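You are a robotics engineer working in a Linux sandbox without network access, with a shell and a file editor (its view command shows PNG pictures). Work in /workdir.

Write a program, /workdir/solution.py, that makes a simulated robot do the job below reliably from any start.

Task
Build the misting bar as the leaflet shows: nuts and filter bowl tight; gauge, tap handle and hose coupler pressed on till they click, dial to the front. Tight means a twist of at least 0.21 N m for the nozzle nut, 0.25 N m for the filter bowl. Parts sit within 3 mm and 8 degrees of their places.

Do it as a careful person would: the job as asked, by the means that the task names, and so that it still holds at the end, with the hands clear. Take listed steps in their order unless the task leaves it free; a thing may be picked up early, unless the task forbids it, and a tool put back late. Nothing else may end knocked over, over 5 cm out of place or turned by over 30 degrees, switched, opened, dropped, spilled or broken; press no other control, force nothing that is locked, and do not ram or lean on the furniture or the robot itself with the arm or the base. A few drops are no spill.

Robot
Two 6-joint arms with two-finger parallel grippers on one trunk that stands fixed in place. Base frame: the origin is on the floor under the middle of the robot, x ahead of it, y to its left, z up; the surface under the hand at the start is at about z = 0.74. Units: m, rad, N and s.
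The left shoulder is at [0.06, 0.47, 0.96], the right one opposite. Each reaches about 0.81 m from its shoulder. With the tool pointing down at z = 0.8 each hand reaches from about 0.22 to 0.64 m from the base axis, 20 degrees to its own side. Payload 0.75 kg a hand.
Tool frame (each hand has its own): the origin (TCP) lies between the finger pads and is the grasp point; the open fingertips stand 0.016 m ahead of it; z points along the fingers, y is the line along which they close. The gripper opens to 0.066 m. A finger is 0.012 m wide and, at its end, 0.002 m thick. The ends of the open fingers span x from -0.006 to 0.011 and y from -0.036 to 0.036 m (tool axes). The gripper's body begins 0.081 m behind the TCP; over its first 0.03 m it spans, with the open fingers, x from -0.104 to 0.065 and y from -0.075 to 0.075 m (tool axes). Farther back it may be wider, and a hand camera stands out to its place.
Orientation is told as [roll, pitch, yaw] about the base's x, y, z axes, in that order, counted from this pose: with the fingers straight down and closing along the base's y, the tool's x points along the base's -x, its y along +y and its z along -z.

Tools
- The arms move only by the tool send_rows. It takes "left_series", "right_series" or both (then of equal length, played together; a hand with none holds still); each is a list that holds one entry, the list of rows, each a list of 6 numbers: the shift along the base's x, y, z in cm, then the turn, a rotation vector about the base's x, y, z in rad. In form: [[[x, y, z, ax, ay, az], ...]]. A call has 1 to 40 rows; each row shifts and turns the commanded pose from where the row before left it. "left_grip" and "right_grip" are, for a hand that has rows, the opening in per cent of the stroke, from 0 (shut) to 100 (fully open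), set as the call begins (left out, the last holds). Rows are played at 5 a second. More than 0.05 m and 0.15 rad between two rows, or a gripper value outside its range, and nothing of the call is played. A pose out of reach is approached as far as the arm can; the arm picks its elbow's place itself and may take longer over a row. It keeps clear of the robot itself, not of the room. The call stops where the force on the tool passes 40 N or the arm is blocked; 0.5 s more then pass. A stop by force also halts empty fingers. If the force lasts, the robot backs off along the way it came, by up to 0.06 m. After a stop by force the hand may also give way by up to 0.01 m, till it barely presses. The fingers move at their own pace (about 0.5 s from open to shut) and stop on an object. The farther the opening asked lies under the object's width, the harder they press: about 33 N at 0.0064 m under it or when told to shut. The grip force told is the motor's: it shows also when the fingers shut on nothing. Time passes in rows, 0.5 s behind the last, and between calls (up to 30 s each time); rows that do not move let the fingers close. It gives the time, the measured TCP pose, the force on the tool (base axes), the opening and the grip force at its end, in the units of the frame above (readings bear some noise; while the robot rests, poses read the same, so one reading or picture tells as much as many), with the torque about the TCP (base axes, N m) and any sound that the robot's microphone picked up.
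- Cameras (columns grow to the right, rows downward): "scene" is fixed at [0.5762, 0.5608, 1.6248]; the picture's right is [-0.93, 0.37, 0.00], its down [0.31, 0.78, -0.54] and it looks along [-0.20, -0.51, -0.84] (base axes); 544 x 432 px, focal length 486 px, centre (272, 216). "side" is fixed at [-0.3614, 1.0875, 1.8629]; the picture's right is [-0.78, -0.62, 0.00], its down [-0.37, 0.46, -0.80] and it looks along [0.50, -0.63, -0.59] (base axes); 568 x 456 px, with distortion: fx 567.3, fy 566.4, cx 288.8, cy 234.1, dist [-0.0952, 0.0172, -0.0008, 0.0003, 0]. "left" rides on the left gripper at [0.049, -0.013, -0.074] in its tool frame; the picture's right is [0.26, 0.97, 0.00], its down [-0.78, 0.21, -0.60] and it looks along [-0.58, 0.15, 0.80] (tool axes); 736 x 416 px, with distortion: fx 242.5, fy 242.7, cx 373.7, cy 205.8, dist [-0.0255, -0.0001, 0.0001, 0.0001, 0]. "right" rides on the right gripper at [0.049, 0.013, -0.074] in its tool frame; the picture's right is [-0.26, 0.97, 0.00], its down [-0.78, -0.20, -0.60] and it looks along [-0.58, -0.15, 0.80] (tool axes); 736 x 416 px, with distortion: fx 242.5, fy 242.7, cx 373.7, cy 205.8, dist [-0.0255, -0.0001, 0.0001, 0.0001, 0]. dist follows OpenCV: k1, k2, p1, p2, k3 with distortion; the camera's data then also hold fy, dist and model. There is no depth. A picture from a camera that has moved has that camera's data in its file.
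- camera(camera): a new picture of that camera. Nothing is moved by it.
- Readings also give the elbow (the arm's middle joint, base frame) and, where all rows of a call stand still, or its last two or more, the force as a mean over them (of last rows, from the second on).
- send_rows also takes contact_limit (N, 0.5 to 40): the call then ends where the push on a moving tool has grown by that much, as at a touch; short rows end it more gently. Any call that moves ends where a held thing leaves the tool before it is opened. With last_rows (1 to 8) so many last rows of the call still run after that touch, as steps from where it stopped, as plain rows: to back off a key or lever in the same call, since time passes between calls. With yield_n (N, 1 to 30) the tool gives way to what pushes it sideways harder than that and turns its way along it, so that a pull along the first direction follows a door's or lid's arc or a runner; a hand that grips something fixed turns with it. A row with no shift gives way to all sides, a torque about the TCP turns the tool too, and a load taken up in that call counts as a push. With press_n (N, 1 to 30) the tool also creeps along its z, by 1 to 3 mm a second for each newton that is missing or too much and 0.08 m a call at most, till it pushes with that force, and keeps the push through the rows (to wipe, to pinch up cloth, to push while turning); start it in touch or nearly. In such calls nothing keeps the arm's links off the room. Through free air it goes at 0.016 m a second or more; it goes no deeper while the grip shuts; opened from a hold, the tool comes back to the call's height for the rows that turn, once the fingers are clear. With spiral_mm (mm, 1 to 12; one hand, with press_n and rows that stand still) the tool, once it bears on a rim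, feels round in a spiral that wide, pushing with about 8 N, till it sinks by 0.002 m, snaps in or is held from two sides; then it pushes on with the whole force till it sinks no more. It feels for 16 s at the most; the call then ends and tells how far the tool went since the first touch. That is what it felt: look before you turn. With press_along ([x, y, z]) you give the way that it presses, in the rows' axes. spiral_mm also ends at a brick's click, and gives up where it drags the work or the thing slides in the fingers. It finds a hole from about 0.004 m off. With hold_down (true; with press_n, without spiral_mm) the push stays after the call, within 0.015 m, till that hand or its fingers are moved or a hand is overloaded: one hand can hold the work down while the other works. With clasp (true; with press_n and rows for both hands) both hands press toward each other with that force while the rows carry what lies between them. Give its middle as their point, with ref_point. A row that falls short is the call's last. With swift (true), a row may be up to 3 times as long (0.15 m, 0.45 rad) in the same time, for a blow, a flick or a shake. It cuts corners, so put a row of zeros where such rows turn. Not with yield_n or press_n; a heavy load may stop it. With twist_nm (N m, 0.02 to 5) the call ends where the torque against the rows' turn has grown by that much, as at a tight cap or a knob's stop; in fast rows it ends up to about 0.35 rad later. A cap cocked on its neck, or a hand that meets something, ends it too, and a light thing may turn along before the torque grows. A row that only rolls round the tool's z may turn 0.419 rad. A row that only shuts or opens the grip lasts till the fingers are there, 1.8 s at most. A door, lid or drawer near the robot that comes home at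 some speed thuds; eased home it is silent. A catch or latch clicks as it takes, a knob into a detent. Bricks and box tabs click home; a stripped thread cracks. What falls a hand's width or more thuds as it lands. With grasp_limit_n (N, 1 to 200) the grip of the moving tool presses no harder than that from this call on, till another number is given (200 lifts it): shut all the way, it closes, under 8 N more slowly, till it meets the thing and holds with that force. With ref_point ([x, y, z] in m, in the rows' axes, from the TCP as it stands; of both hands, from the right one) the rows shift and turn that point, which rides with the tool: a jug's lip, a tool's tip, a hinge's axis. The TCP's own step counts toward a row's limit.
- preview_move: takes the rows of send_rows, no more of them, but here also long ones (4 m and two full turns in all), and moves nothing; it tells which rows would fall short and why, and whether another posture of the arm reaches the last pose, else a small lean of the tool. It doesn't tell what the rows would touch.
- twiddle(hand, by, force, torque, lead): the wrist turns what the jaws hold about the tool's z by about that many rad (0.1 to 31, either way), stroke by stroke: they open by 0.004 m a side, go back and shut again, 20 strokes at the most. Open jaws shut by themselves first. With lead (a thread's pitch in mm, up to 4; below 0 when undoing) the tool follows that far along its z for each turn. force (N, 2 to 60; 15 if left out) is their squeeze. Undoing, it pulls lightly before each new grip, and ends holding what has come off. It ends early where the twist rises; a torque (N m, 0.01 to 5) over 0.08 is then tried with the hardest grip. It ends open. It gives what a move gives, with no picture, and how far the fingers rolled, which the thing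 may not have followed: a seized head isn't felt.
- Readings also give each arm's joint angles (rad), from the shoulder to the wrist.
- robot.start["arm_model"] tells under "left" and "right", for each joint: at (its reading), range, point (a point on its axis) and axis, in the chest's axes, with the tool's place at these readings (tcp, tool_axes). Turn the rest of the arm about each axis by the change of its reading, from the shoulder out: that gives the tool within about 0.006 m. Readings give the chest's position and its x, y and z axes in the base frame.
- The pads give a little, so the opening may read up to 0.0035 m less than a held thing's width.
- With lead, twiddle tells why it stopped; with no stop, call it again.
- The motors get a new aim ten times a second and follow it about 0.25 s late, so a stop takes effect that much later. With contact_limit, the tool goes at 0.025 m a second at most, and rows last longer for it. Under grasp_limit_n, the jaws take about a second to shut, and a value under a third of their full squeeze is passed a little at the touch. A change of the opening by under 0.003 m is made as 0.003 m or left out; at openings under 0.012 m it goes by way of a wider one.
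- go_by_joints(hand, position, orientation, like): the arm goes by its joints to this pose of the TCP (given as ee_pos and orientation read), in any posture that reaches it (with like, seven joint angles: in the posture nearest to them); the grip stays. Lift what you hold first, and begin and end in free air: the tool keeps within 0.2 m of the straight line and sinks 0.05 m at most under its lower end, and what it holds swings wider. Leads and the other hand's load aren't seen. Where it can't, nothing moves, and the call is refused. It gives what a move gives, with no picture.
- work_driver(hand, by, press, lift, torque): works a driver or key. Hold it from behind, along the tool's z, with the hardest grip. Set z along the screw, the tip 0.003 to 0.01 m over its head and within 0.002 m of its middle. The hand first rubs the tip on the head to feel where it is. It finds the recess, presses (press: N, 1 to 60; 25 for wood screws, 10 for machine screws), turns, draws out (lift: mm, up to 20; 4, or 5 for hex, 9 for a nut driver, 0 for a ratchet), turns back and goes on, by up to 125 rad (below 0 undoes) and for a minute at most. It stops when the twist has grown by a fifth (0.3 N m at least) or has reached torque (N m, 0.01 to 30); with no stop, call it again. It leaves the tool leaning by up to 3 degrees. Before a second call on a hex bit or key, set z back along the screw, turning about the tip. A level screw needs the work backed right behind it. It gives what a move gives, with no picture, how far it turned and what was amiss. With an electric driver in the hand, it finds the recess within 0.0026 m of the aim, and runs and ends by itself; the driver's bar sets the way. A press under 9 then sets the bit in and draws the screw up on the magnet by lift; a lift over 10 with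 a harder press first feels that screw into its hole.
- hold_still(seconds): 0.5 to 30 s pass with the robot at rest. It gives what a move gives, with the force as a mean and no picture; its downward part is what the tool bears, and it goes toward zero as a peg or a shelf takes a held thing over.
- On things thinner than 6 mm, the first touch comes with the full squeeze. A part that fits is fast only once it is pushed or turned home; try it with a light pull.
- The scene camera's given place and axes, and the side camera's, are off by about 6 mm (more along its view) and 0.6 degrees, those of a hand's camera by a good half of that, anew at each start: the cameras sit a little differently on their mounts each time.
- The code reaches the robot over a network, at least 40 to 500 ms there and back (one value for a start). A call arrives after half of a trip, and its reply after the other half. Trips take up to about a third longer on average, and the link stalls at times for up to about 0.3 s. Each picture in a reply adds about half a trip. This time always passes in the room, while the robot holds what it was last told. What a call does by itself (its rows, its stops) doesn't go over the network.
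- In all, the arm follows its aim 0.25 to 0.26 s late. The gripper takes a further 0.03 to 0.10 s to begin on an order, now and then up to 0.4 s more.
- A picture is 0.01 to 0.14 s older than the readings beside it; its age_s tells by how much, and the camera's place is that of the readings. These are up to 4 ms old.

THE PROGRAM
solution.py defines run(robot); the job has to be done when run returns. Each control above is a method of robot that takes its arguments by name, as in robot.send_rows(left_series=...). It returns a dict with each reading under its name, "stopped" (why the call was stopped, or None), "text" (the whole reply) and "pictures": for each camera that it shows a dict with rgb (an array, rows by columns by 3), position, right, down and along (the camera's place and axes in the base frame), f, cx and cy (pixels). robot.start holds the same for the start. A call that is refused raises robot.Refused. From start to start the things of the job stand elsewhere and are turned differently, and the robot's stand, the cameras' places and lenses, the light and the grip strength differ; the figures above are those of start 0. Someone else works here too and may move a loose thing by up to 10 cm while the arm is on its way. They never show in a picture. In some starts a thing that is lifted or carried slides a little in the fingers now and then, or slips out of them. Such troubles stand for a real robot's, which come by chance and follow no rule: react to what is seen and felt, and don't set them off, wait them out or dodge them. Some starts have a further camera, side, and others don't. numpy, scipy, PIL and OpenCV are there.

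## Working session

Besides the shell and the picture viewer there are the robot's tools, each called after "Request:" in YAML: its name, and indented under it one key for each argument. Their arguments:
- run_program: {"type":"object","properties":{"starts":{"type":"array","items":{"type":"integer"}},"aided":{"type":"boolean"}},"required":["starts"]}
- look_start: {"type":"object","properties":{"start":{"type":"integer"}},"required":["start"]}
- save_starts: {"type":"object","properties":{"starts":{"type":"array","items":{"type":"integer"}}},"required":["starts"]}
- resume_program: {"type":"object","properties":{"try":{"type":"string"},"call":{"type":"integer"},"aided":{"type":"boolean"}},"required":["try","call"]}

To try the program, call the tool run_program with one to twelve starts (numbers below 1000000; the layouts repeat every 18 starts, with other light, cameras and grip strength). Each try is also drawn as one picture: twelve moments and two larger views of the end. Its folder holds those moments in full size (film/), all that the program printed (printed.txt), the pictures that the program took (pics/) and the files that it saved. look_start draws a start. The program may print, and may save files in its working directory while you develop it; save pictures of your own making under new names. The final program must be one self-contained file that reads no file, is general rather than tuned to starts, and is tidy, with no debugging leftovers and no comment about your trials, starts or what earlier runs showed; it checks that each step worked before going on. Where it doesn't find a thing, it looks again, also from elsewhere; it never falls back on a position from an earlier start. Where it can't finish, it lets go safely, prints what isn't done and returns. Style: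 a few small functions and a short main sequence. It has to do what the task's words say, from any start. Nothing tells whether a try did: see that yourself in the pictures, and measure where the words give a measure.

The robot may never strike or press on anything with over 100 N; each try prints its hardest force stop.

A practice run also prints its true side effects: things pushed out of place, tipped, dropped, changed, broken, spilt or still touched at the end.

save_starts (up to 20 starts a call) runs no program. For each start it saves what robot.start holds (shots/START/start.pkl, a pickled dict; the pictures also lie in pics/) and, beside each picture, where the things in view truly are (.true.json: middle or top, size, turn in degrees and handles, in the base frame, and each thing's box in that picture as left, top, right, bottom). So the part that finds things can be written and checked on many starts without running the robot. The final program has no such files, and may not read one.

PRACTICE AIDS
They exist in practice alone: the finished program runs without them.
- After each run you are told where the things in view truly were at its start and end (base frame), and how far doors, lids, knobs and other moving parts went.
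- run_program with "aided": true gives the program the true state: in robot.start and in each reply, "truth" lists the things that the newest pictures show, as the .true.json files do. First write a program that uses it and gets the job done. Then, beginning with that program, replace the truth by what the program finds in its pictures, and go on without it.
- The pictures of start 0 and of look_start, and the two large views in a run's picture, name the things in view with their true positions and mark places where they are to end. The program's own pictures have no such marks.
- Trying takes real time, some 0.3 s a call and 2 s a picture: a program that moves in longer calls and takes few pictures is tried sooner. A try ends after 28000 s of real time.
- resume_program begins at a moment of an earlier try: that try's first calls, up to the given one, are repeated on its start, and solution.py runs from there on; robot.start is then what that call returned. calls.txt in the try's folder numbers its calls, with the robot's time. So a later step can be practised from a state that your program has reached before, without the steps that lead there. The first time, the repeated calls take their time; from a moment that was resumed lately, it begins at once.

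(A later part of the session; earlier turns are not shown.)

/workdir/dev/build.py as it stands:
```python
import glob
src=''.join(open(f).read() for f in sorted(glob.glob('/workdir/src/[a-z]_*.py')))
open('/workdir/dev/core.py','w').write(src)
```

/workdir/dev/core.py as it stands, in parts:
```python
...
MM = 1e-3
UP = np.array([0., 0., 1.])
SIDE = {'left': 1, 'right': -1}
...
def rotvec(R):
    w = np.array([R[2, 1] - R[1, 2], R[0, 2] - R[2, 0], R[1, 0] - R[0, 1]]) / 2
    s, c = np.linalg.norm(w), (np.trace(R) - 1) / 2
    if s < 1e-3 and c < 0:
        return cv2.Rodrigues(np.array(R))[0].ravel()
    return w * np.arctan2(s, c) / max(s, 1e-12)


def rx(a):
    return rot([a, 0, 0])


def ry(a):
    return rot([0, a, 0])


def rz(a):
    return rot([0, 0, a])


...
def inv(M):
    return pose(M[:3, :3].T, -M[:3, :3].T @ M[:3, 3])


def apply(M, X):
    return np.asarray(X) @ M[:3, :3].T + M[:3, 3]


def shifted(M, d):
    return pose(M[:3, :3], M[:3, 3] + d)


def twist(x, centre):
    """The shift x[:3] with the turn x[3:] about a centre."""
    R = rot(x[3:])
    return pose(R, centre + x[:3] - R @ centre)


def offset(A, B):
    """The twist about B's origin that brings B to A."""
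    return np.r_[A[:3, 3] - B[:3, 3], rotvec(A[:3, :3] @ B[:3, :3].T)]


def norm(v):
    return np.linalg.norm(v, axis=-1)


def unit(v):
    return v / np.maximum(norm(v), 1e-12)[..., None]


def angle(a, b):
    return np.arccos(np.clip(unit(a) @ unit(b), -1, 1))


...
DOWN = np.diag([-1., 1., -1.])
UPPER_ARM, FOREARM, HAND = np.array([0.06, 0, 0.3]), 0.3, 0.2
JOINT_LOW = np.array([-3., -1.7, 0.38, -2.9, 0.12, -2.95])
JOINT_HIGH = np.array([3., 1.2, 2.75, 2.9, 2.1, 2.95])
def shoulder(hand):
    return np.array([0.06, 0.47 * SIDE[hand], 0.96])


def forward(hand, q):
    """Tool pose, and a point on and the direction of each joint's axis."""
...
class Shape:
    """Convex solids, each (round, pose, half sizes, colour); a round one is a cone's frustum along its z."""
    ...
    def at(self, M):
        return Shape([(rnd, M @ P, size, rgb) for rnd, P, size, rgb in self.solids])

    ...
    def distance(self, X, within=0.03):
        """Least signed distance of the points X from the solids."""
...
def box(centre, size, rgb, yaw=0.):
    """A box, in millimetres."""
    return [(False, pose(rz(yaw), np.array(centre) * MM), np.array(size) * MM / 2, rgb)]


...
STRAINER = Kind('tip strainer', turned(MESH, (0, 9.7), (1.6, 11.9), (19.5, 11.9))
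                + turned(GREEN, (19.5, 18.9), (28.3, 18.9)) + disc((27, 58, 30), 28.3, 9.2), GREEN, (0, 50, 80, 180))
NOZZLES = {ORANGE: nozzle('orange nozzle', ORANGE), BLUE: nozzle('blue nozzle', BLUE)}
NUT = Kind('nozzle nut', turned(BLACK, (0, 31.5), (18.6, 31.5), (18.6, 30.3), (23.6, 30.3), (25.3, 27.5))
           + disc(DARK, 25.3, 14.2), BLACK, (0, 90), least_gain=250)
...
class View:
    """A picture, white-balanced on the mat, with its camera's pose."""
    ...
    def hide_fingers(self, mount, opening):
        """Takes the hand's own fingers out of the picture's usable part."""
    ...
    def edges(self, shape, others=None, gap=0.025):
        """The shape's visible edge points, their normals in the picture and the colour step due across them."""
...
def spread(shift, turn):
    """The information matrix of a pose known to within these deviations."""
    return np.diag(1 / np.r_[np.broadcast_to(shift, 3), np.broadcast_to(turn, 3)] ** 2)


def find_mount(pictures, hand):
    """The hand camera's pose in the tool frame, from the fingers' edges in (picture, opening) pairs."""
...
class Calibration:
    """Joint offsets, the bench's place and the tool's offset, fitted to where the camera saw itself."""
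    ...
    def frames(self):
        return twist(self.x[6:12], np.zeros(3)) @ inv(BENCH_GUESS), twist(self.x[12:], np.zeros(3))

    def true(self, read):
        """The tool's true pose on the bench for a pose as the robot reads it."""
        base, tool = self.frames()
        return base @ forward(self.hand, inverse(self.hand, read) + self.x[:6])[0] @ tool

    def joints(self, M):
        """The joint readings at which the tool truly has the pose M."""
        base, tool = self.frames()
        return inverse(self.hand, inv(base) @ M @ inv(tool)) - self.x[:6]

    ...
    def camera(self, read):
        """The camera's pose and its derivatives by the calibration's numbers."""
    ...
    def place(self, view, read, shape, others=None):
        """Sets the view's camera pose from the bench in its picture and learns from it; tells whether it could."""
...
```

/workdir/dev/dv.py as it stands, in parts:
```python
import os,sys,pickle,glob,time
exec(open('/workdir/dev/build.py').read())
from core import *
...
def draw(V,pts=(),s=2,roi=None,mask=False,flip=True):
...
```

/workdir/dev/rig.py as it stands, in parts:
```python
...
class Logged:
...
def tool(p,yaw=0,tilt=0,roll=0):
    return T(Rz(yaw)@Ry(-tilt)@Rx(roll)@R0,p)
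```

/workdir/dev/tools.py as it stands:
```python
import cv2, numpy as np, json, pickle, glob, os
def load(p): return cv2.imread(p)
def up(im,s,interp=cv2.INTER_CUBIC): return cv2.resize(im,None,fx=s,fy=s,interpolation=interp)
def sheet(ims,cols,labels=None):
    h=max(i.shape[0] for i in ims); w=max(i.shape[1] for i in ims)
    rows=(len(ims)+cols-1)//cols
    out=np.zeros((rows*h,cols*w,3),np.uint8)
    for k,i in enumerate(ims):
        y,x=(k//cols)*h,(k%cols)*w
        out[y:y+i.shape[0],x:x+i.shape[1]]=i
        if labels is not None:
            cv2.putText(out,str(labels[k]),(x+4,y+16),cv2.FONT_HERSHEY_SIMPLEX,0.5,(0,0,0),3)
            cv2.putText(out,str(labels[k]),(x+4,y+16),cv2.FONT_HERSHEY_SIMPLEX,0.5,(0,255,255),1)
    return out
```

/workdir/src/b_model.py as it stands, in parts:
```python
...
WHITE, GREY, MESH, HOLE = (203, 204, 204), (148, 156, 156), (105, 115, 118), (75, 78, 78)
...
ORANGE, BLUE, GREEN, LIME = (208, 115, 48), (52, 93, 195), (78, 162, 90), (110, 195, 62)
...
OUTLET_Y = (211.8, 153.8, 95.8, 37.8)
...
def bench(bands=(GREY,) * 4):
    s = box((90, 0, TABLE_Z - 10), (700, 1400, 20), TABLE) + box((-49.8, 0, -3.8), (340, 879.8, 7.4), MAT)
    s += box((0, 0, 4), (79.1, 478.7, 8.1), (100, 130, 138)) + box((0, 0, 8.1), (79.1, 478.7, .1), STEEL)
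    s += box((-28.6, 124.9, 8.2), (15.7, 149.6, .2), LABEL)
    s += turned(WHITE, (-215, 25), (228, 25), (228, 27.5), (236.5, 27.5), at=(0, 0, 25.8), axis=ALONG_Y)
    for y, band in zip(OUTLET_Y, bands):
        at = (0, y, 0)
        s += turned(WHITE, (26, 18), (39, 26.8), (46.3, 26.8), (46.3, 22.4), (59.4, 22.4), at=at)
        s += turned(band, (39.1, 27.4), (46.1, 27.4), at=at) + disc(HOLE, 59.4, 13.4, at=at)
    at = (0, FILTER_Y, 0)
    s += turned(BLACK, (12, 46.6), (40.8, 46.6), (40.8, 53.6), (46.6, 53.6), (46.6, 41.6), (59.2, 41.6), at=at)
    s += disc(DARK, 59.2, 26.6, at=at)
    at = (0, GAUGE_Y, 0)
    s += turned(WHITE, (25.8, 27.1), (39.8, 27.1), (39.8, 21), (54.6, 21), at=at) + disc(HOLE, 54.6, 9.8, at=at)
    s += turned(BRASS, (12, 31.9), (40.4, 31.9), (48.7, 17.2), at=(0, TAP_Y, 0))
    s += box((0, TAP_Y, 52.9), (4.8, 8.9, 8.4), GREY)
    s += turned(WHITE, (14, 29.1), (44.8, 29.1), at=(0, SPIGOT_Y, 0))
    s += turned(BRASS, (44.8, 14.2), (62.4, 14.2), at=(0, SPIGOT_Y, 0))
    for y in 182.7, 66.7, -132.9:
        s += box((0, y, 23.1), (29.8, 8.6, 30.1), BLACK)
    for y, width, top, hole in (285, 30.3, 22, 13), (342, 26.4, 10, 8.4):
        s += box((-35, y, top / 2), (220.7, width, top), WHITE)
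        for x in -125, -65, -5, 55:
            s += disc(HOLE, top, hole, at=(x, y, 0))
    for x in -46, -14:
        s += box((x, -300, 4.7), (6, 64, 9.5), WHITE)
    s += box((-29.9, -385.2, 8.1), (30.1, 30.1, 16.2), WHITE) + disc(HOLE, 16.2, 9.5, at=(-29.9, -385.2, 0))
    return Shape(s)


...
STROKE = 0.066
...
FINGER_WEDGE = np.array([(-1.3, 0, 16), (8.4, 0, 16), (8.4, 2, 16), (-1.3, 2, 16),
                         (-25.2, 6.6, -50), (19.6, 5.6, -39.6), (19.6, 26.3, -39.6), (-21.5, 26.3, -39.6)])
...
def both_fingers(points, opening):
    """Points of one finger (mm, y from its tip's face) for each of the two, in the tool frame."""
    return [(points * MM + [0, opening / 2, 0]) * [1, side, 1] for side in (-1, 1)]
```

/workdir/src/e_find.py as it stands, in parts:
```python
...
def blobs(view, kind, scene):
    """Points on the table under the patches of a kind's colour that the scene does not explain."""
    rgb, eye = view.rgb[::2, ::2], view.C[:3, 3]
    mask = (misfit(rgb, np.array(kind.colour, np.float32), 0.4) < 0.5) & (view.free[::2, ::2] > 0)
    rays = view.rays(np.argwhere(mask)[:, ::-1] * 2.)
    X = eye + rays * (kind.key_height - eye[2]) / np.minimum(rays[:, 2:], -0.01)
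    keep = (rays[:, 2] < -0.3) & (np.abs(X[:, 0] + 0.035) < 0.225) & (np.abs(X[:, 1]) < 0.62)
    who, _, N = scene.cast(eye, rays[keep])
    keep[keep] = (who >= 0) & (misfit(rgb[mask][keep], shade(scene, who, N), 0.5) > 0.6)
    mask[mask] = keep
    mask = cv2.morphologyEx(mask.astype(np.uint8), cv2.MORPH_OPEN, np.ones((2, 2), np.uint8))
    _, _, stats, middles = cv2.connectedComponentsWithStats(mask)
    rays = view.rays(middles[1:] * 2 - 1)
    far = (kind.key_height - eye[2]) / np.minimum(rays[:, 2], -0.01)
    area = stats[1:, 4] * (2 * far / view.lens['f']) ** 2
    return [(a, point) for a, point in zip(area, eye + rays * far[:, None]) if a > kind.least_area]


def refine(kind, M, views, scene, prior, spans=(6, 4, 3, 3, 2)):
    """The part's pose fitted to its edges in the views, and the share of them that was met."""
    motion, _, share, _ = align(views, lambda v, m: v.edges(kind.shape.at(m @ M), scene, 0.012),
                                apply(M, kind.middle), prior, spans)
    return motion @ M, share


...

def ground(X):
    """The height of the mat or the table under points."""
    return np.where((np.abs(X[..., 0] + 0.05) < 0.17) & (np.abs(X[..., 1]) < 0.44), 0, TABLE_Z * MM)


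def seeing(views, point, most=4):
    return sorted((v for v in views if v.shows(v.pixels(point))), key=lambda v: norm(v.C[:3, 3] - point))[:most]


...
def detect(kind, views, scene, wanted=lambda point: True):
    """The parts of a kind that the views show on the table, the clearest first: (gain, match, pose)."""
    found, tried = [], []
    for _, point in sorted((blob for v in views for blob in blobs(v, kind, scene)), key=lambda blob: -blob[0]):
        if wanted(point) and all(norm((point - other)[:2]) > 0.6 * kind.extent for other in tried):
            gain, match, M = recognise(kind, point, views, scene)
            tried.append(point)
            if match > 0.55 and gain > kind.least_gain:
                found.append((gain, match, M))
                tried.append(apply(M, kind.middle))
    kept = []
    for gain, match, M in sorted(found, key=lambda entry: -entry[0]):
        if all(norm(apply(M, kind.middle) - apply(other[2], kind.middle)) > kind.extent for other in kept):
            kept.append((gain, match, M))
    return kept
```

View /workdir/tmp/a.png

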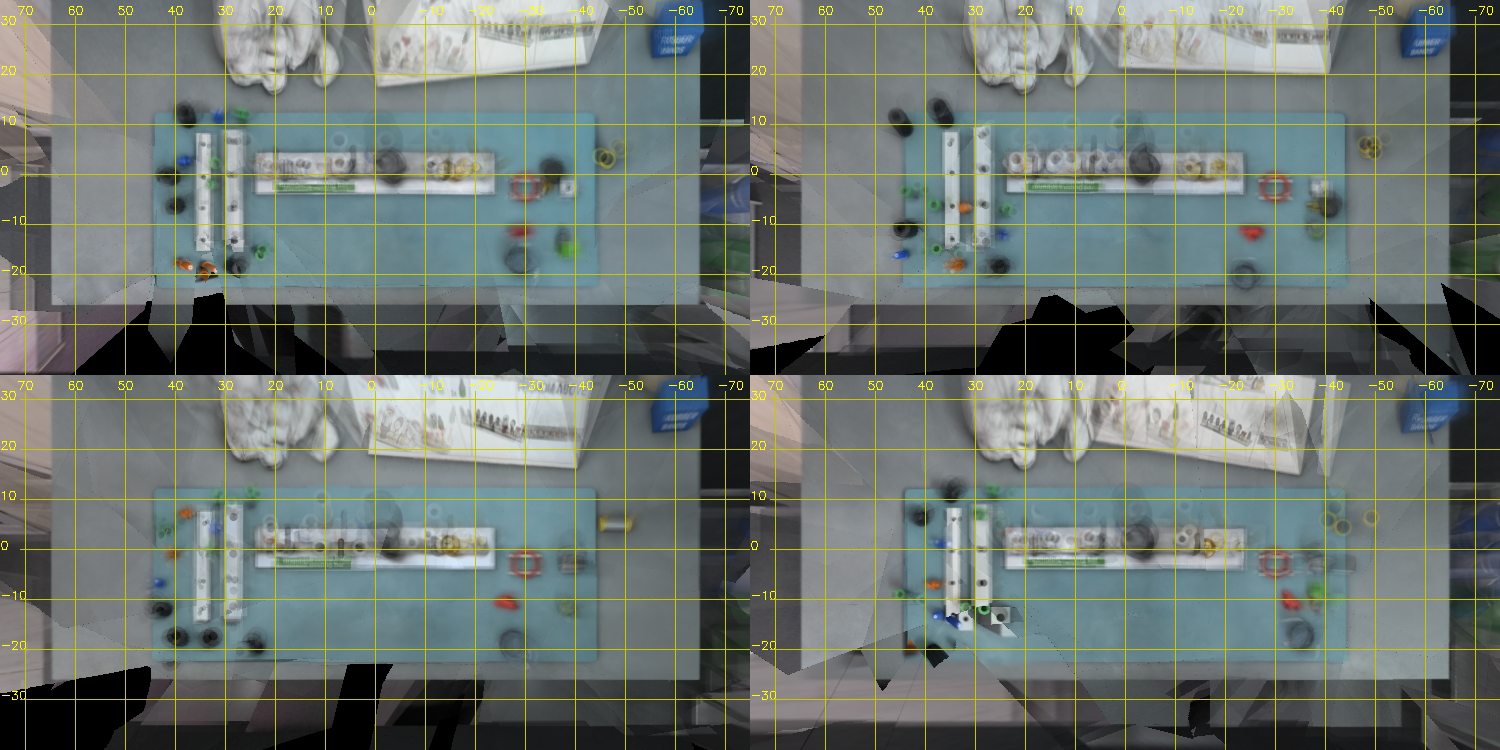

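```bash
cd /workdir/src; python - <<'E'
s=open('b_model.py').read()
s=s.replace("(700, 1400, 20)","(700, 1300, 20)")
s+='''

def skin(corners, n):
    """Points on the edges and inside of a block given by two faces of four corners each."""
    a, b, c = (t[..., None] for t in np.meshgrid(*[np.linspace(0, 1, k) for k in n], indexing='ij'))
    low, high = ((1 - b) * ((1 - a) * f[0] + a * f[1]) + b * ((1 - a) * f[3] + a * f[2]) for f in (corners[:4], corners[4:]))
    return ((1 - c) * low + c * high).reshape(-1, 3)


def block(x0, x1, y0, y1, z0, z1, n):
    return skin(np.array([(x, y, z) for z in (z0, z1) for x, y in ((x0, y0), (x1, y0), (x1, y1), (x0, y1))]), n)


FINGER_TIP = skin(FINGER_WEDGE, (4, 2, 15))
FINGER_ROOT = block(-28, 30, 6.5, 27, -48, -78, (4, 2, 3))
PALM = np.r_[block(-104, 65, -75, 75, -81, -140, (9, 8, 2)), block(35, 72, -38, 38, -62, -81, (3, 5, 1))] * MM
BEHIND = Shape(box((250, 190, 55), (190, 300, 125), GREY) + box((260, -180, 160), (200, 540, 335), GREY))
'''
open('b_model.py','w').write(s)
s=open('e_find.py').read()
s=s.replace("(np.abs(X[:, 0] + 0.035) < 0.225) & (np.abs(X[:, 1]) < 0.62)","on_table(X)")
s=s.replace("def ground(X):",'''def on_table(X):
    return (np.abs(X[..., 0] + 0.04) < 0.21) & (np.abs(X[..., 1]) < 0.59)


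def ground(X):''').replace("if match > 0.55 and gain > kind.least_gain:","if match > 0.55 and gain > kind.least_gain and on_table(M[:3, 3]):")
open('e_find.py','w').write(s)
E
cat > f_move.py <<'E'


REACH = 0.596
PINCH = np.array([3.2, 0, 12]) * MM


def reading(reply, hand):
    roll, pitch, yaw = reply[hand + '_orientation']
    return pose(rz(yaw) @ ry(pitch) @ rx(roll) @ DOWN, reply[hand + '_ee_pos'])


class Arm:
    """One arm with its gripper and camera. Poses given to it are true poses on the bench."""

    def __init__(self, robot, hand):
        self.robot, self.hand, self.calibration = robot, hand, Calibration(hand)
        self.note(robot.start)
        self.aim = self.read

    def note(self, reply):
        self.reply, self.read = reply, reading(reply, self.hand)
        self.width = reply[self.hand + '_grip_width']
        self.force = np.array(reply[self.hand + '_contact_force'])
        self.torque = np.array(reply[self.hand + '_ft_torque'])

    @property
    def pose(self):
        return self.calibration.true(self.read)

    def wrist(self, M):
        """The wrist's place from the shoulder, in the bench's axes."""
        return M[:3, 3] - HAND * M[:3, 2] - apply(self.calibration.frames()[0], shoulder(self.hand))

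    def strain(self, M):
        """How awkward a tool pose is for the arm; infinite where it cannot take it."""
        q, reach = self.calibration.joints(M), norm(self.wrist(M))
        room = np.minimum(q - JOINT_LOW, JOINT_HIGH - q).min()
        if reach > REACH or room < 0:
            return np.inf
        return (max(reach - 0.56, 0) / 0.03) ** 2 + (max(0.3 - room, 0) / 0.2) ** 2 + 0.3 * q[3] ** 2 + 0.05 * q[5] ** 2

    def within_reach(self, M):
        """The pose, drawn level toward the shoulder as far as needed."""
        w = self.wrist(M)
        most = np.sqrt(max(REACH ** 2 - w[2] ** 2, 0.01))
        return shifted(M, np.r_[w[:2] * min(most / norm(w[:2]) - 1, 0), 0])

    def send(self, aims, opening=None, rest=0, step=0.045, turn=0.14, **options):
        """Plays rows through the aims, which are poses as the robot reads them."""
        rows = []
        for aim in aims:
            d = offset(aim, self.aim)
            for left in range(int(max(norm(d[:3]) / step, norm(d[3:]) / turn)) + 1, 0, -1):
                d = offset(aim, self.aim) / left
                d = np.r_[d[:3].round(4), d[3:].round(4)]
                self.aim = twist(d, self.aim[:3, 3]) @ self.aim
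                rows.append([float(v) for v in np.r_[(d[:3] * 100).round(2), d[3:]]])
        rows += [[0.] * 6] * rest
        if opening is not None:
            options[self.hand + '_grip'] = float(np.clip(opening / STROKE * 100, 0, 100))
        for first in range(0, len(rows), 40):
            self.note(self.robot.send_rows(**{self.hand + '_series': [rows[first:first + 40]]}, **options))
            if self.reply['stopped'] or 'press_n' in options:
                self.aim = self.read
                break
        return self.reply

    def move(self, *poses, **options):
        return self.send([self.calibration.read(M) for M in poses], **options)

    def travel(self, M, height=0.14, **options):
        """Goes up, across and down to a pose."""
        ends = [self.within_reach(shifted(P, UP * max(height - P[2, 3], 0))) for P in (self.pose, M)]
        q0, q1 = (self.calibration.joints(P) for P in ends)
        n = int(max(norm(ends[1][:3, 3] - ends[0][:3, 3]) / 0.04, np.abs(q1 - q0).max() / 0.1)) + 2
        across = [self.within_reach(pose(self.calibration.true(forward(self.hand, q0 + t * (q1 - q0))[0])[:3, :3],
                                         (1 - t) * ends[0][:3, 3] + t * ends[1][:3, 3])) for t in np.linspace(0, 1, n)]
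        return self.move(*across, M, **options)

    def nudge(self, d, point=PINCH, **options):
        """Shifts and turns the aim by a twist on the bench, about a point of the tool."""
        M = self.pose
        change = offset(self.calibration.read(twist(d, apply(M, point)) @ M), self.read)
        return self.send([twist(change, self.aim[:3, 3]) @ self.aim], **options)

    def error(self, M, point=PINCH):
        now = self.pose
        return np.r_[apply(M, point) - apply(now, point), rotvec(M[:3, :3] @ now[:3, :3].T)]

    def settle(self, M, within=1.2 * MM, point=PINCH, tries=8):
        """Corrects the aim till a point of the tool lies where it would at the pose M."""
        for _ in range(tries):
            d = self.error(M, point)
            if (np.abs(d[:3]) < within).all() and norm(d[3:]) < 0.02:
                return True
            self.nudge(d, point)
        return False

    def grip(self, opening, **options):
        return self.send([], opening, rest=2, **options)

    def picture(self):
        return self.robot.camera(camera=self.hand)['pictures'][self.hand]

    def look(self, scene, others=None, picture=None):
        """A view from the hand's camera, placed on the bench."""
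        view = View(picture or self.picture(), np.eye(4))
        view.hide_fingers(self.calibration.mount, self.width)
        view.placed = self.calibration.place(view, self.read, scene, others)
        return view

    def viewpoint(self, point, distance, heading, tilt):
        """The tool pose that has a point in clear view, from a heading and with a forward tilt."""
        R = rz(heading) @ ry(-tilt) @ DOWN
        sight = unit(np.array([-0.24, 0.08 * SIDE[self.hand], 0.96]))
        return pose(R, point - R @ (sight * distance + self.calibration.mount[:3, 3]))
E
cat > g_plan.py <<'E'


# ---------------------------------------------------------------- choosing grasps

def grasp(height, lean, yaw=0.):
    """The tool's pose on a part: pinching its axis at a height (mm), leaning about the closing line."""
    R = rz(yaw) @ ry(-lean) @ DOWN
    return pose(R, UP * height * MM - R @ PINCH)


def clearance(M, opening, obstacles):
    """How far the hand keeps from the obstacles; its bulk counts as nearer than the fingertips."""
    tips = np.concatenate(both_fingers(FINGER_TIP, opening))
    bulk = np.concatenate(both_fingers(FINGER_ROOT, opening) + [PALM])
    return min(obstacles.distance(apply(M, tips), 8 * MM), obstacles.distance(apply(M, bulk), 14 * MM) - 6 * MM)


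def hand_cost(arm, M, opening, obstacles, way):
    """The cost of the hand's coming to a pose from a point that lies `way` off it."""
    cost = arm.strain(M) + 0.5 * arm.strain(shifted(M, way)) + 1.5 * angle(M[:3, 2], -UP) ** 2
    if cost == np.inf or M[2, 2] > -0.4:
        return np.inf
    room = min(clearance(shifted(M, t * way), opening, obstacles) for t in (0, 0.5))
    return cost + ((8 * MM - room) / (3 * MM)) ** 2 if room > 0.5 * MM else np.inf
E
cat > /workdir/dev/ex.py <<'E'
from dv import *
S=bench((ORANGE,BLUE,ORANGE,BLUE))
def fmt(a,k=1e3,n=1): return '['+' '.join(f'{v*k:.{n}f}' for v in np.ravel(a))+']'
LOG=None
def log(*a):
    global LOG
    if LOG is None: LOG=open('notes.txt','w')
    print(*a,file=LOG,flush=True)
def survey(arm,S=S):
    s=SIDE[arm.hand]; shots=[]
    for (x,y),heading,tilt in(((-.05,.12),-.5,-.15),((-.12,.33),.6,-.1),((.03,.35),-.6,.1),((-.06,.42),-1.3,0),((-.06,.3),1.4,0)):
        M=arm.within_reach(arm.viewpoint(np.array([x,y*s,0]),0.27,heading*s,tilt)); arm.travel(M,opening=STROKE,rest=1)
        shots.append((arm.picture(),arm.read,arm.width))
        if len(shots)==1: arm.look(S,picture=shots[0][0])
    cal=arm.calibration=Calibration(arm.hand); cal.mount=find_mount([(p,w) for p,_,w in shots],arm.hand); Vs=[]
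    for p,read,w in shots:
        V=View(p,np.eye(4)); V.hide_fingers(cal.mount,w); V.placed=cal.place(V,read,S); Vs.append(V)
    log('survey',arm.hand,[round(V.share,2) for V in Vs],np.degrees(cal.x[:6]).round(1))
    return Vs
def state(arm,tag=''):
    r=arm.reply; M=arm.pose
    log(arm.robot.n,tag,'pinch',fmt(apply(M,PINCH)),'aim-read',fmt(offset(arm.aim,arm.read)[:3]),'w %.1f'%(arm.width*1e3),'gf',r[arm.hand+'_grip_force'],'F',fmt(arm.force,1),'T',fmt(arm.torque,1,2),r['stopped'] or '',extra(r))
def extra(r):
    keep=[l for l in r['text'].split('\n') if not l.startswith(('clock','left_','right_','chest','left joints','right joints'))]
    return ' | '.join(keep)[:400]
def save(arm,name='cal'): pickle.dump((arm.calibration,arm.aim),open(f'{name}_{arm.hand}_{arm.robot.n}.pkl','wb'))
def snap(V,name,pts=(),s=2,roi=None): cv2.imwrite(f'v{name}.png',draw(V,pts,s,roi))
def spins(n=24): return [pose(rz(a)) for a in np.arange(n)*2*np.pi/n]
def in_hand(arm,kind,G,V,scene):
    M0=V.C@inv(arm.calibration.mount)@inv(G)
    M,share=refine(kind,M0,[V],scene,spread(2*MM,0.12),(8,6,4,3,2))
    return inv(M)@V.C@inv(arm.calibration.mount),M,share
E
cat > /workdir/solution.py <<'E'
import sys; sys.path.insert(0,'/workdir/dev')
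from ex import *
def run(robot):
    robot=Logged(robot); L,R=Arm(robot,'left'),Arm(robot,'right')
    R.travel(pose(DOWN,(-0.2,-0.4,0.25)))
    Vs=survey(L); parts=[]
    for k in(STRAINER,NOZZLES[ORANGE],NOZZLES[BLUE],NUT):
        F=detect(k,Vs,S,lambda p:p[1]>0.1); parts+=[[k,M] for g,m,M in F]
        log(k.name,[(int(g),round(m,2),fmt(M[:3,3]),int(np.degrees(angle(M[:3,2],UP)))) for g,m,M in F])
    save(L); pickle.dump([(k.name,M) for k,M in parts],open('parts.pkl','wb'))
    def scene(but):
        s=S
        for p in parts:
            if p is not but: s=s+p[0].shape.at(p[1])
        return s
    for i,p in enumerate([p for p in parts if p[0] is STRAINER]):
        kind,M=p; sc=scene(p); ob=sc+BEHIND; goal=pose(p=np.array([0,OUTLET_Y[i],59.4-19.5])*MM); op=0.034
        opts=[]
        for lean in np.radians([0,15,30,45]):
            G=grasp(24.5,lean)
            a=min(((hand_cost(L,M@s@G,op,ob,-0.04*(M@s@G)[:3,2]),n) for n,s in enumerate(spins())))
            b=min(((hand_cost(L,shifted(goal@s@G,UP*0.003),op,ob,UP*0.03),n) for n,s in enumerate(spins())))
            opts.append((a[0]+b[0],lean,spins()[a[1]],spins()[b[1]]))
        cost,lean,s0,s1=min(opts,key=lambda o:o[0]); G=grasp(24.5,lean); log('plan',[round(o[0],1) for o in opts])
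        P=M@s0@G; L.travel(shifted(P,-0.035*P[:3,2]),opening=op,rest=1); state(L,'pre'); V=L.look(S)
        M2,share=refine(kind,M@s0,[V]+seeing(Vs,M[:3,3]),sc,spread(2*MM,0.1)); log('refined',V.share,V.placed,round(share,2),fmt(offset(M2,M@s0)))
        snap(V,f'{i}a',[V.edges(kind.shape.at(M2),sc,0.012)[0]]); P=M2@G
        L.nudge(L.error(shifted(P,-0.012*P[:3,2]))); state(L,'near')
        for k in range(8):
            d=L.error(P); log('   err',fmt(d))
            if np.abs(d[:3]).max()<1.0*MM: break
            L.nudge(d); state(L,'fine')
        L.grip(0); state(L,'shut'); V=L.look(S); G1,M1,share=in_hand(L,kind,G,V,sc); log('in hand',round(share,2),fmt(offset(inv(G1),inv(G)))); snap(V,f'{i}b',[V.edges(kind.shape.at(M1),sc,0.012)[0]])
        L.travel(shifted(goal@s1@G,UP*0.03),rest=1); state(L,'over')
        V=L.look(S); G1,M1,share=in_hand(L,kind,G1,V,sc); log('in hand',V.share,round(share,2),fmt(offset(inv(G1),inv(G)))); snap(V,f'{i}c',[V.edges(kind.shape.at(M1),sc,0.012)[0]])
        foot=inv(G1)[:3,3]; P=goal@s1@G1
        for k in range(8):
            d=L.error(shifted(P,UP*0.023),foot); log('   err',fmt(d))
            if np.abs(d[:2]).max()<0.7*MM and abs(d[2])<2*MM: break
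            L.nudge(d,foot); state(L,'fine')
        for k in range(6):
            d=L.error(P,foot); log('   err',fmt(d))
            if d[2]>-2*MM: break
            L.nudge(np.r_[d[:2]*0.5,max(d[2],-5*MM),0,0,0],foot); state(L,'down')
        V=L.look(S); G2,M1,share=in_hand(L,kind,G1,V,sc); log('in hand',V.share,round(share,2),fmt(offset(inv(G2),inv(G1))),fmt(M1[:3,3])); snap(V,f'{i}d',[V.edges(kind.shape.at(M1),sc,0.012)[0]])
        L.grip(op); state(L,'open'); L.nudge(np.r_[UP*0.04,0,0,0]); V=L.look(S); p[1]=goal
        M1,share=refine(kind,goal,[V],sc,spread(2*MM,0.1)); log('placed',round(share,2),fmt(offset(M1,goal))); snap(V,f'{i}e',[V.edges(kind.shape.at(M1),sc,0.012)[0]])
    save(L); pickle.dump([(k.name,M) for k,M in parts],open('parts.pkl','wb'))
E
cd /workdir; python -c "import solution"
```

```text
(no output)
```

Request:
run_program:
  starts: [4]

```text
start 4: the program ran to its end; ended at 152 s after 113 calls; force stops 0; side effects: none; picture: runs/007_start4/film.png
truly, at the start (base frame, m): misting manifold middle [0.445, -0.03, 0.78], turned -90.0 degrees; tip strainer middle [0.31, 0.409, 0.762], turned 147.0 degrees; misting nozzle middle [0.269, 0.406, 0.76], turned 122.0 degrees; tip strainer middle [0.296, 0.283, 0.762], turned -10.0 degrees; misting nozzle middle [0.276, 0.359, 0.76], turned 93.0 degrees; tip strainer middle [0.296, 0.33, 0.762], turned -10.0 degrees; misting nozzle middle [0.535, 0.313, 0.76], turned -36.0 degrees; tip strainer middle [0.329, 0.223, 0.762], turned 79.0 degrees; misting nozzle middle [0.536, 0.203, 0.76], turned -18.0 degrees; sealing ring middle [0.415, -0.33, 0.759], turned -90.0 degrees; filter screen middle [0.454, -0.396, 0.775], turned -80.0 degrees; nozzle nut middle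 [0.273, 0.212, 0.761], turned 58.0 degrees; nozzle nut middle [0.38, 0.372, 0.761], turned -90.0 degrees; nozzle nut middle [0.44, 0.372, 0.761], turned -90.0 degrees; nozzle nut middle [0.5, 0.372, 0.761], turned -90.0 degrees; filter bowl middle [0.318, -0.261, 0.776], turned -177.0 degrees
truly, at the end (base frame, m): misting manifold middle [0.445, -0.03, 0.78], turned -90.0 degrees; tip strainer middle [0.445, 0.007, 0.803], turned -152.0 degrees; misting nozzle middle [0.269, 0.406, 0.76], turned 122.0 degrees; tip strainer middle [0.445, 0.182, 0.803], turned 5.0 degrees; misting nozzle middle [0.276, 0.359, 0.76], turned 93.0 degrees; tip strainer middle [0.445, 0.124, 0.803], turned -25.0 degrees; misting nozzle middle [0.535, 0.313, 0.76], turned -36.0 degrees; tip strainer middle [0.445, 0.065, 0.803], turned 123.0 degrees; misting nozzle middle [0.536, 0.203, 0.76], turned -19.0 degrees; sealing ring middle [0.415, -0.33, 0.759], turned -90.0 degrees; filter screen middle [0.454, -0.396, 0.775], turned -80.0 degrees; nozzle nut middle [0.273, 0.212, 0.761], turned 58.0 degrees; nozzle nut middle [0.38, 0.372, 0.761], turned -90.0 degrees; nozzle nut middle [0.44, 0.372, 0.761], turned -90.0 degrees; nozzle nut middle [0.5, 0.372, 0.761], turned -90.0 degrees; filter bowl middle [0.318, -0.261, 0.776], turned -177.0 degrees
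```

```bash
cd /workdir; cut -c1-200 runs/007_start4/notes.txt | head -90; python -c "
import sys; sys.path.insert(0,'dev')
from tools import *
cv2.imwrite('tmp/a.png',sheet([load(f'runs/007_start4/v{i}{c}.png')[300:700,500:970] for i in (0,3) for c in 'abcde'],5))"
```

```text
survey left [np.float64(0.87), np.float64(0.79), np.float64(0.85), np.float64(0.78), np.float64(0.81)] [ 0.1  0.  -0.3 -1.   0.1 -0.9]
tip strainer [(205, np.float64(0.74), '[-148.8 314.1 0.3]', 2), (187, np.float64(0.74), '[-148.5 360.6 -0.3]', 1), (154, np.float64(0.63), '[-116.5 253.4 -0.3]', 1), (143, np.float64(0.67), '[-135.1 4
orange nozzle [(213, np.float64(0.67), '[90.1 343.1 0.0]', 0), (134, np.float64(0.62), '[-176.2 436.0 0.5]', 0)]
blue nozzle [(173, np.float64(0.74), '[90.9 233.0 0.0]', 0), (170, np.float64(0.69), '[-169.0 389.1 0.5]', 0)]
nozzle nut [(729, np.float64(0.87), '[55.5 402.6 0.6]', 0), (478, np.float64(0.84), '[-4.5 402.1 0.8]', 0), (467, np.float64(0.82), '[-171.5 241.7 2.4]', 0), (276, np.float64(0.73), '[-64.7 402.2 1.1]
plan [np.float64(0.1), np.float64(0.5), np.float64(2.3), np.float64(4.6)]
12 pre pinch [-149.2 310.2 66.4] aim-read [0.2 0.9 -6.7] w 34.1 gf 0.1 F [0.9 0.6 1.9] T [0.02 0.10 0.03]  
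refined 0.7197231833910035 True 0.82 [0.5 -0.1 -0.7 -10.2 -24.7 0.6]
14 near pinch [-148.8 313.9 34.0] aim-read [-0.4 -0.3 -4.6] w 34.1 gf 0.2 F [0.5 -0.5 0.9] T [0.06 0.01 0.03]  
   err [-0.2 -0.8 -9.9 -6.5 -1.5 1.1]
15 fine pinch [-148.4 313.1 23.6] aim-read [-0.9 -0.3 -4.2] w 34.1 gf 0.0 F [1.2 -1.3 2.0] T [0.08 0.07 0.01]  
   err [-0.6 0.0 0.4 1.6 3.0 2.5]
16 shut pinch [-148.8 312.7 23.1] aim-read [-0.5 0.1 -3.7] w 17.8 gf 31.1 F [-0.2 -1.7 8.0] T [0.09 0.09 0.02]  
in hand 0.48 [-0.7 -0.7 -1.5 31.0 -38.9 -0.7]
18 over pinch [-2.0 212.5 96.7] aim-read [2.0 -0.8 -2.3] w 17.8 gf 31.4 F [0.8 0.0 1.5] T [0.11 0.08 -0.05]  
in hand 0.7613516367476241 0.54 [-1.4 -0.9 -0.7 46.1 -62.9 -0.4]
   err [1.2 1.1 -9.9 79.2 29.5 4.8]
20 fine pinch [-1.7 215.0 83.0] aim-read [3.6 -4.4 1.4] w 17.8 gf 31.2 F [-2.3 2.3 0.9] T [-0.04 -0.03 0.02]  
   err [1.7 -3.3 3.7 4.6 -3.2 -7.8]
21 fine pinch [0.1 211.8 86.1] aim-read [3.3 -4.6 2.1] w 17.8 gf 31.1 F [-3.6 2.9 0.6] T [-0.04 -0.06 0.03]  
   err [0.1 -0.3 0.7 -3.8 -9.9 -4.9]
   err [0.1 -0.3 -22.3 -3.8 -9.9 -4.9]
22 down pinch [0.1 211.8 82.3] aim-read [3.3 -4.7 0.9] w 17.8 gf 30.8 F [-2.5 3.1 1.0] T [0.06 0.07 0.03]  
   err [0.2 -0.3 -18.6 -5.0 -13.8 -4.1]
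23 down pinch [1.8 210.7 78.6] aim-read [1.7 -3.8 -0.4] w 17.8 gf 30.3 F [-0.7 1.1 1.5] T [0.06 0.10 0.02]  
   err [-1.6 0.8 -14.8 -2.5 -9.5 -4.3]
24 down pinch [1.8 210.9 74.5] aim-read [0.9 -3.5 -1.3] w 17.8 gf 30.9 F [-1.5 2.2 2.8] T [0.12 0.17 0.03]  
   err [-1.7 0.6 -10.7 -5.6 -8.7 -2.2]
25 down pinch [1.6 210.9 69.1] aim-read [0.4 -3.3 -1.0] w 17.8 gf 30.9 F [-1.9 1.2 0.9] T [0.08 0.11 0.01]  
   err [-1.4 0.6 -5.4 -1.6 -7.6 -2.7]
26 down pinch [1.2 211.2 64.7] aim-read [0.1 -3.3 -1.6] w 17.8 gf 31.1 F [0.5 0.9 3.0] T [0.04 0.11 0.03]  
   err [-1.1 0.3 -1.0 -1.6 -5.3 -2.9]
in hand 0.7679814385150812 0.43 [0.3 -0.5 -1.0 7.8 -3.7 -0.2] [0.7 210.9 41.8]
28 open pinch [0.6 210.5 62.2] aim-read [0.8 -2.6 0.9] w 33.9 gf 0.1 F [-1.6 0.6 0.4] T [-0.10 -0.01 0.00]  
placed 0.79 [1.4 0.0 1.1 8.7 -41.7 0.7]
plan [np.float64(0.1), np.float64(0.7), np.float64(1.8), np.float64(4.1)]
31 pre pinch [-151.3 360.4 65.2] aim-read [1.6 -1.4 -6.0] w 33.9 gf 0.2 F [-0.1 0.1 1.3] T [0.05 0.08 0.01]  
refined 0.7682119205298014 True 0.81 [-0.1 -0.3 -0.1 -13.1 1.1 1.3]
33 near pinch [-149.5 359.8 36.0] aim-read [1.9 -1.2 -5.9] w 33.9 gf 0.1 F [0.9 -0.2 0.6] T [0.02 0.08 0.04]  
   err [0.5 0.3 -11.9 2.2 0.3 0.4]
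34 fine pinch [-148.0 360.9 23.1] aim-read [0.9 -1.9 -4.9] w 33.9 gf 0.0 F [-0.9 0.4 0.4] T [0.01 0.07 0.03]  
   err [-1.0 -0.8 1.0 -5.5 2.6 -0.2]
35 fine pinch [-148.6 360.3 22.7] aim-read [0.5 -2.1 -3.5] w 33.9 gf 0.0 F [-0.3 -0.4 1.0] T [0.04 0.01 -0.04]  
   err [-0.4 -0.2 1.4 -2.6 -0.3 1.9]
36 fine pinch [-148.9 360.2 22.6] aim-read [0.3 -2.2 -2.0] w 33.9 gf 0.2 F [0.5 -0.2 0.2] T [-0.02 -0.09 -0.05]  
   err [-0.2 -0.1 1.5 -1.9 -3.0 4.0]
37 fine pinch [-150.9 359.9 21.9] aim-read [2.1 -2.1 0.2] w 33.9 gf 0.0 F [2.1 -1.4 -2.4] T [0.06 0.05 0.00]  
   err [1.9 0.2 2.2 2.6 -9.2 -1.0]
38 fine pinch [-150.0 360.7 22.8] aim-read [3.0 -2.7 1.5] w 33.9 gf 0.1 F [1.9 -0.7 -2.4] T [-0.04 -0.05 0.05]  
   err [0.9 -0.6 1.3 -1.9 -3.1 -5.1]
39 fine pinch [-150.4 360.3 23.9] aim-read [4.3 -2.9 1.7] w 33.9 gf 0.0 F [1.3 -0.4 -0.8] T [0.00 0.06 0.04]  
   err [1.3 -0.2 0.2 -3.6 -2.1 -2.0]
40 fine pinch [-149.4 360.0 24.5] aim-read [4.7 -2.8 1.3] w 33.9 gf 0.0 F [0.4 -0.6 -2.4] T [-0.01 -0.05 0.03]  
   err [0.4 0.1 -0.4 -1.0 2.2 -0.1]
41 shut pinch [-149.3 360.4 24.7] aim-read [4.6 -3.2 1.1] w 17.6 gf 31.2 F [-1.1 -0.3 0.2] T [-0.03 -0.13 0.00]  
in hand 0.57 [-0.4 -0.9 -0.2 35.6 -16.1 0.2]
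43 over pinch [0.8 155.3 96.9] aim-read [-0.9 -1.7 -2.5] w 17.6 gf 30.7 F [1.4 -0.5 0.2] T [0.10 0.02 -0.03]  
in hand 0.7463863337713534 0.56 [-0.5 -0.1 -0.2 -0.7 -25.5 -0.3]
   err [-1.0 -0.7 -9.7 31.0 13.3 -3.1]
45 fine pinch [-1.5 157.3 84.7] aim-read [0.7 -5.1 -0.0] w 17.6 gf 31.1 F [-4.2 2.5 1.8] T [-0.04 -0.04 0.00]  
   err [1.7 -3.4 2.4 -1.1 -3.8 4.4]
46 fine pinch [-0.6 153.0 84.2] aim-read [1.3 -4.2 3.1] w 17.6 gf 31.1 F [-3.6 3.7 0.2] T [-0.06 0.00 0.00]  
   err [0.9 0.8 3.0 -4.0 -6.8 -0.3]
47 fine pinch [0.2 152.2 83.9] aim-read [1.2 -2.5 6.4] w 17.6 gf 31.1 F [1.9 -1.8 1.0] T [0.03 0.10 0.04]  
   err [0.0 1.6 3.2 -1.8 -1.9 -1.4]
48 fine pinch [-0.6 152.9 83.6] aim-read [1.9 -1.5 10.1] w 17.6 gf 31.3 F [1.1 -1.3 -0.9] T [-0.05 -0.07 0.02]  
   err [0.9 0.8 3.6 -4.7 -4.7 -1.3]
49 fine pinch [-1.0 154.6 82.8] aim-read [3.0 -2.1 14.5] w 17.6 gf 30.8 F [3.5 -4.2 -1.0] T [0.04 0.05 0.02]  
   err [1.3 -0.9 4.3 -8.3 -3.9 -1.3]
50 fine pinch [-0.9 154.4 84.3] aim-read [4.0 -2.6 17.4] w 17.6 gf 30.7 F [2.5 -2.5 -2.0] T [0.00 -0.07 -0.02]  
   err [1.2 -0.7 2.8 -6.1 -3.2 0.7]
51 fine pinch [-0.3 154.6 87.9] aim-read [4.4 -3.3 16.7] w 17.6 gf 30.9 F [3.6 -3.3 -0.5] T [0.10 0.03 -0.01]  
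   err [0.5 -0.7 -0.8 -0.4 -3.3 2.6]
52 fine pinch [-0.1 154.6 88.4] aim-read [4.6 -4.0 15.5] w 17.6 gf 31.0 F [-0.1 -0.4 -1.0] T [-0.03 -0.05 -0.02]  
   err [0.3 -0.7 -24.3 1.1 -1.9 2.6]
53 down pinch [1.2 153.6 88.8] aim-read [3.5 -3.4 10.1] w 17.6 gf 30.7 F [1.1 -0.2 -1.1] T [0.11 0.09 -0.04]  
   err [-1.1 0.4 -24.6 5.4 2.3 2.5]
54 down pinch [3.0 151.8 88.8] aim-read [1.3 -1.4 5.1] w 17.6 gf 30.6 F [1.2 -2.2 0.5] T [0.08 0.06 -0.02]  
   err [-3.2 2.4 -24.6 13.4 12.8 2.3]
55 down pinch [1.5 153.1 83.1] aim-read [1.2 -1.6 5.8] w 17.6 gf 31.2 F [3.1 -2.6 0.4] T [0.06 0.04 -0.02]  
   err [-1.6 1.0 -18.9 11.8 11.4 2.0]
56 down pinch [1.0 153.8 79.9] aim-read [0.9 -1.8 4.0] w 17.6 gf 31.4 F [1.3 -1.5 0.3] T [0.10 0.04 -0.01]  
   err [-1.2 0.4 -15.7 15.3 12.2 1.7]
57 down pinch [0.0 154.3 75.4] aim-read [1.4 -2.2 3.4] w 17.6 gf 30.9 F [1.8 -1.7 0.6] T [0.06 0.09 -0.07]  
   err [-0.2 -0.0 -11.3 18.1 15.0 1.3]
58 down pinch [0.3 154.4 73.6] aim-read [1.1 -2.3 0.2] w 17.6 gf 31.2 F [1.6 -0.7 0.3] T [0.05 0.06 -0.01]  
in hand 0.6512820512820513 0.61 [-0.6 -0.8 -0.4 36.8 -36.9 0.7] [0.5 152.7 49.3]
60 open pinch [0.2 154.5 72.6] aim-read [1.2 -2.4 1.2] w 33.7 gf 0.1 F [1.4 -1.3 1.2] T [0.03 0.09 0.04]  
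placed 0.9 [0.6 0.3 0.7 -1.2 -14.3 0.4]
plan [np.float64(0.3), np.float64(0.5), np.float64(1.7), np.float64(3.6)]
```

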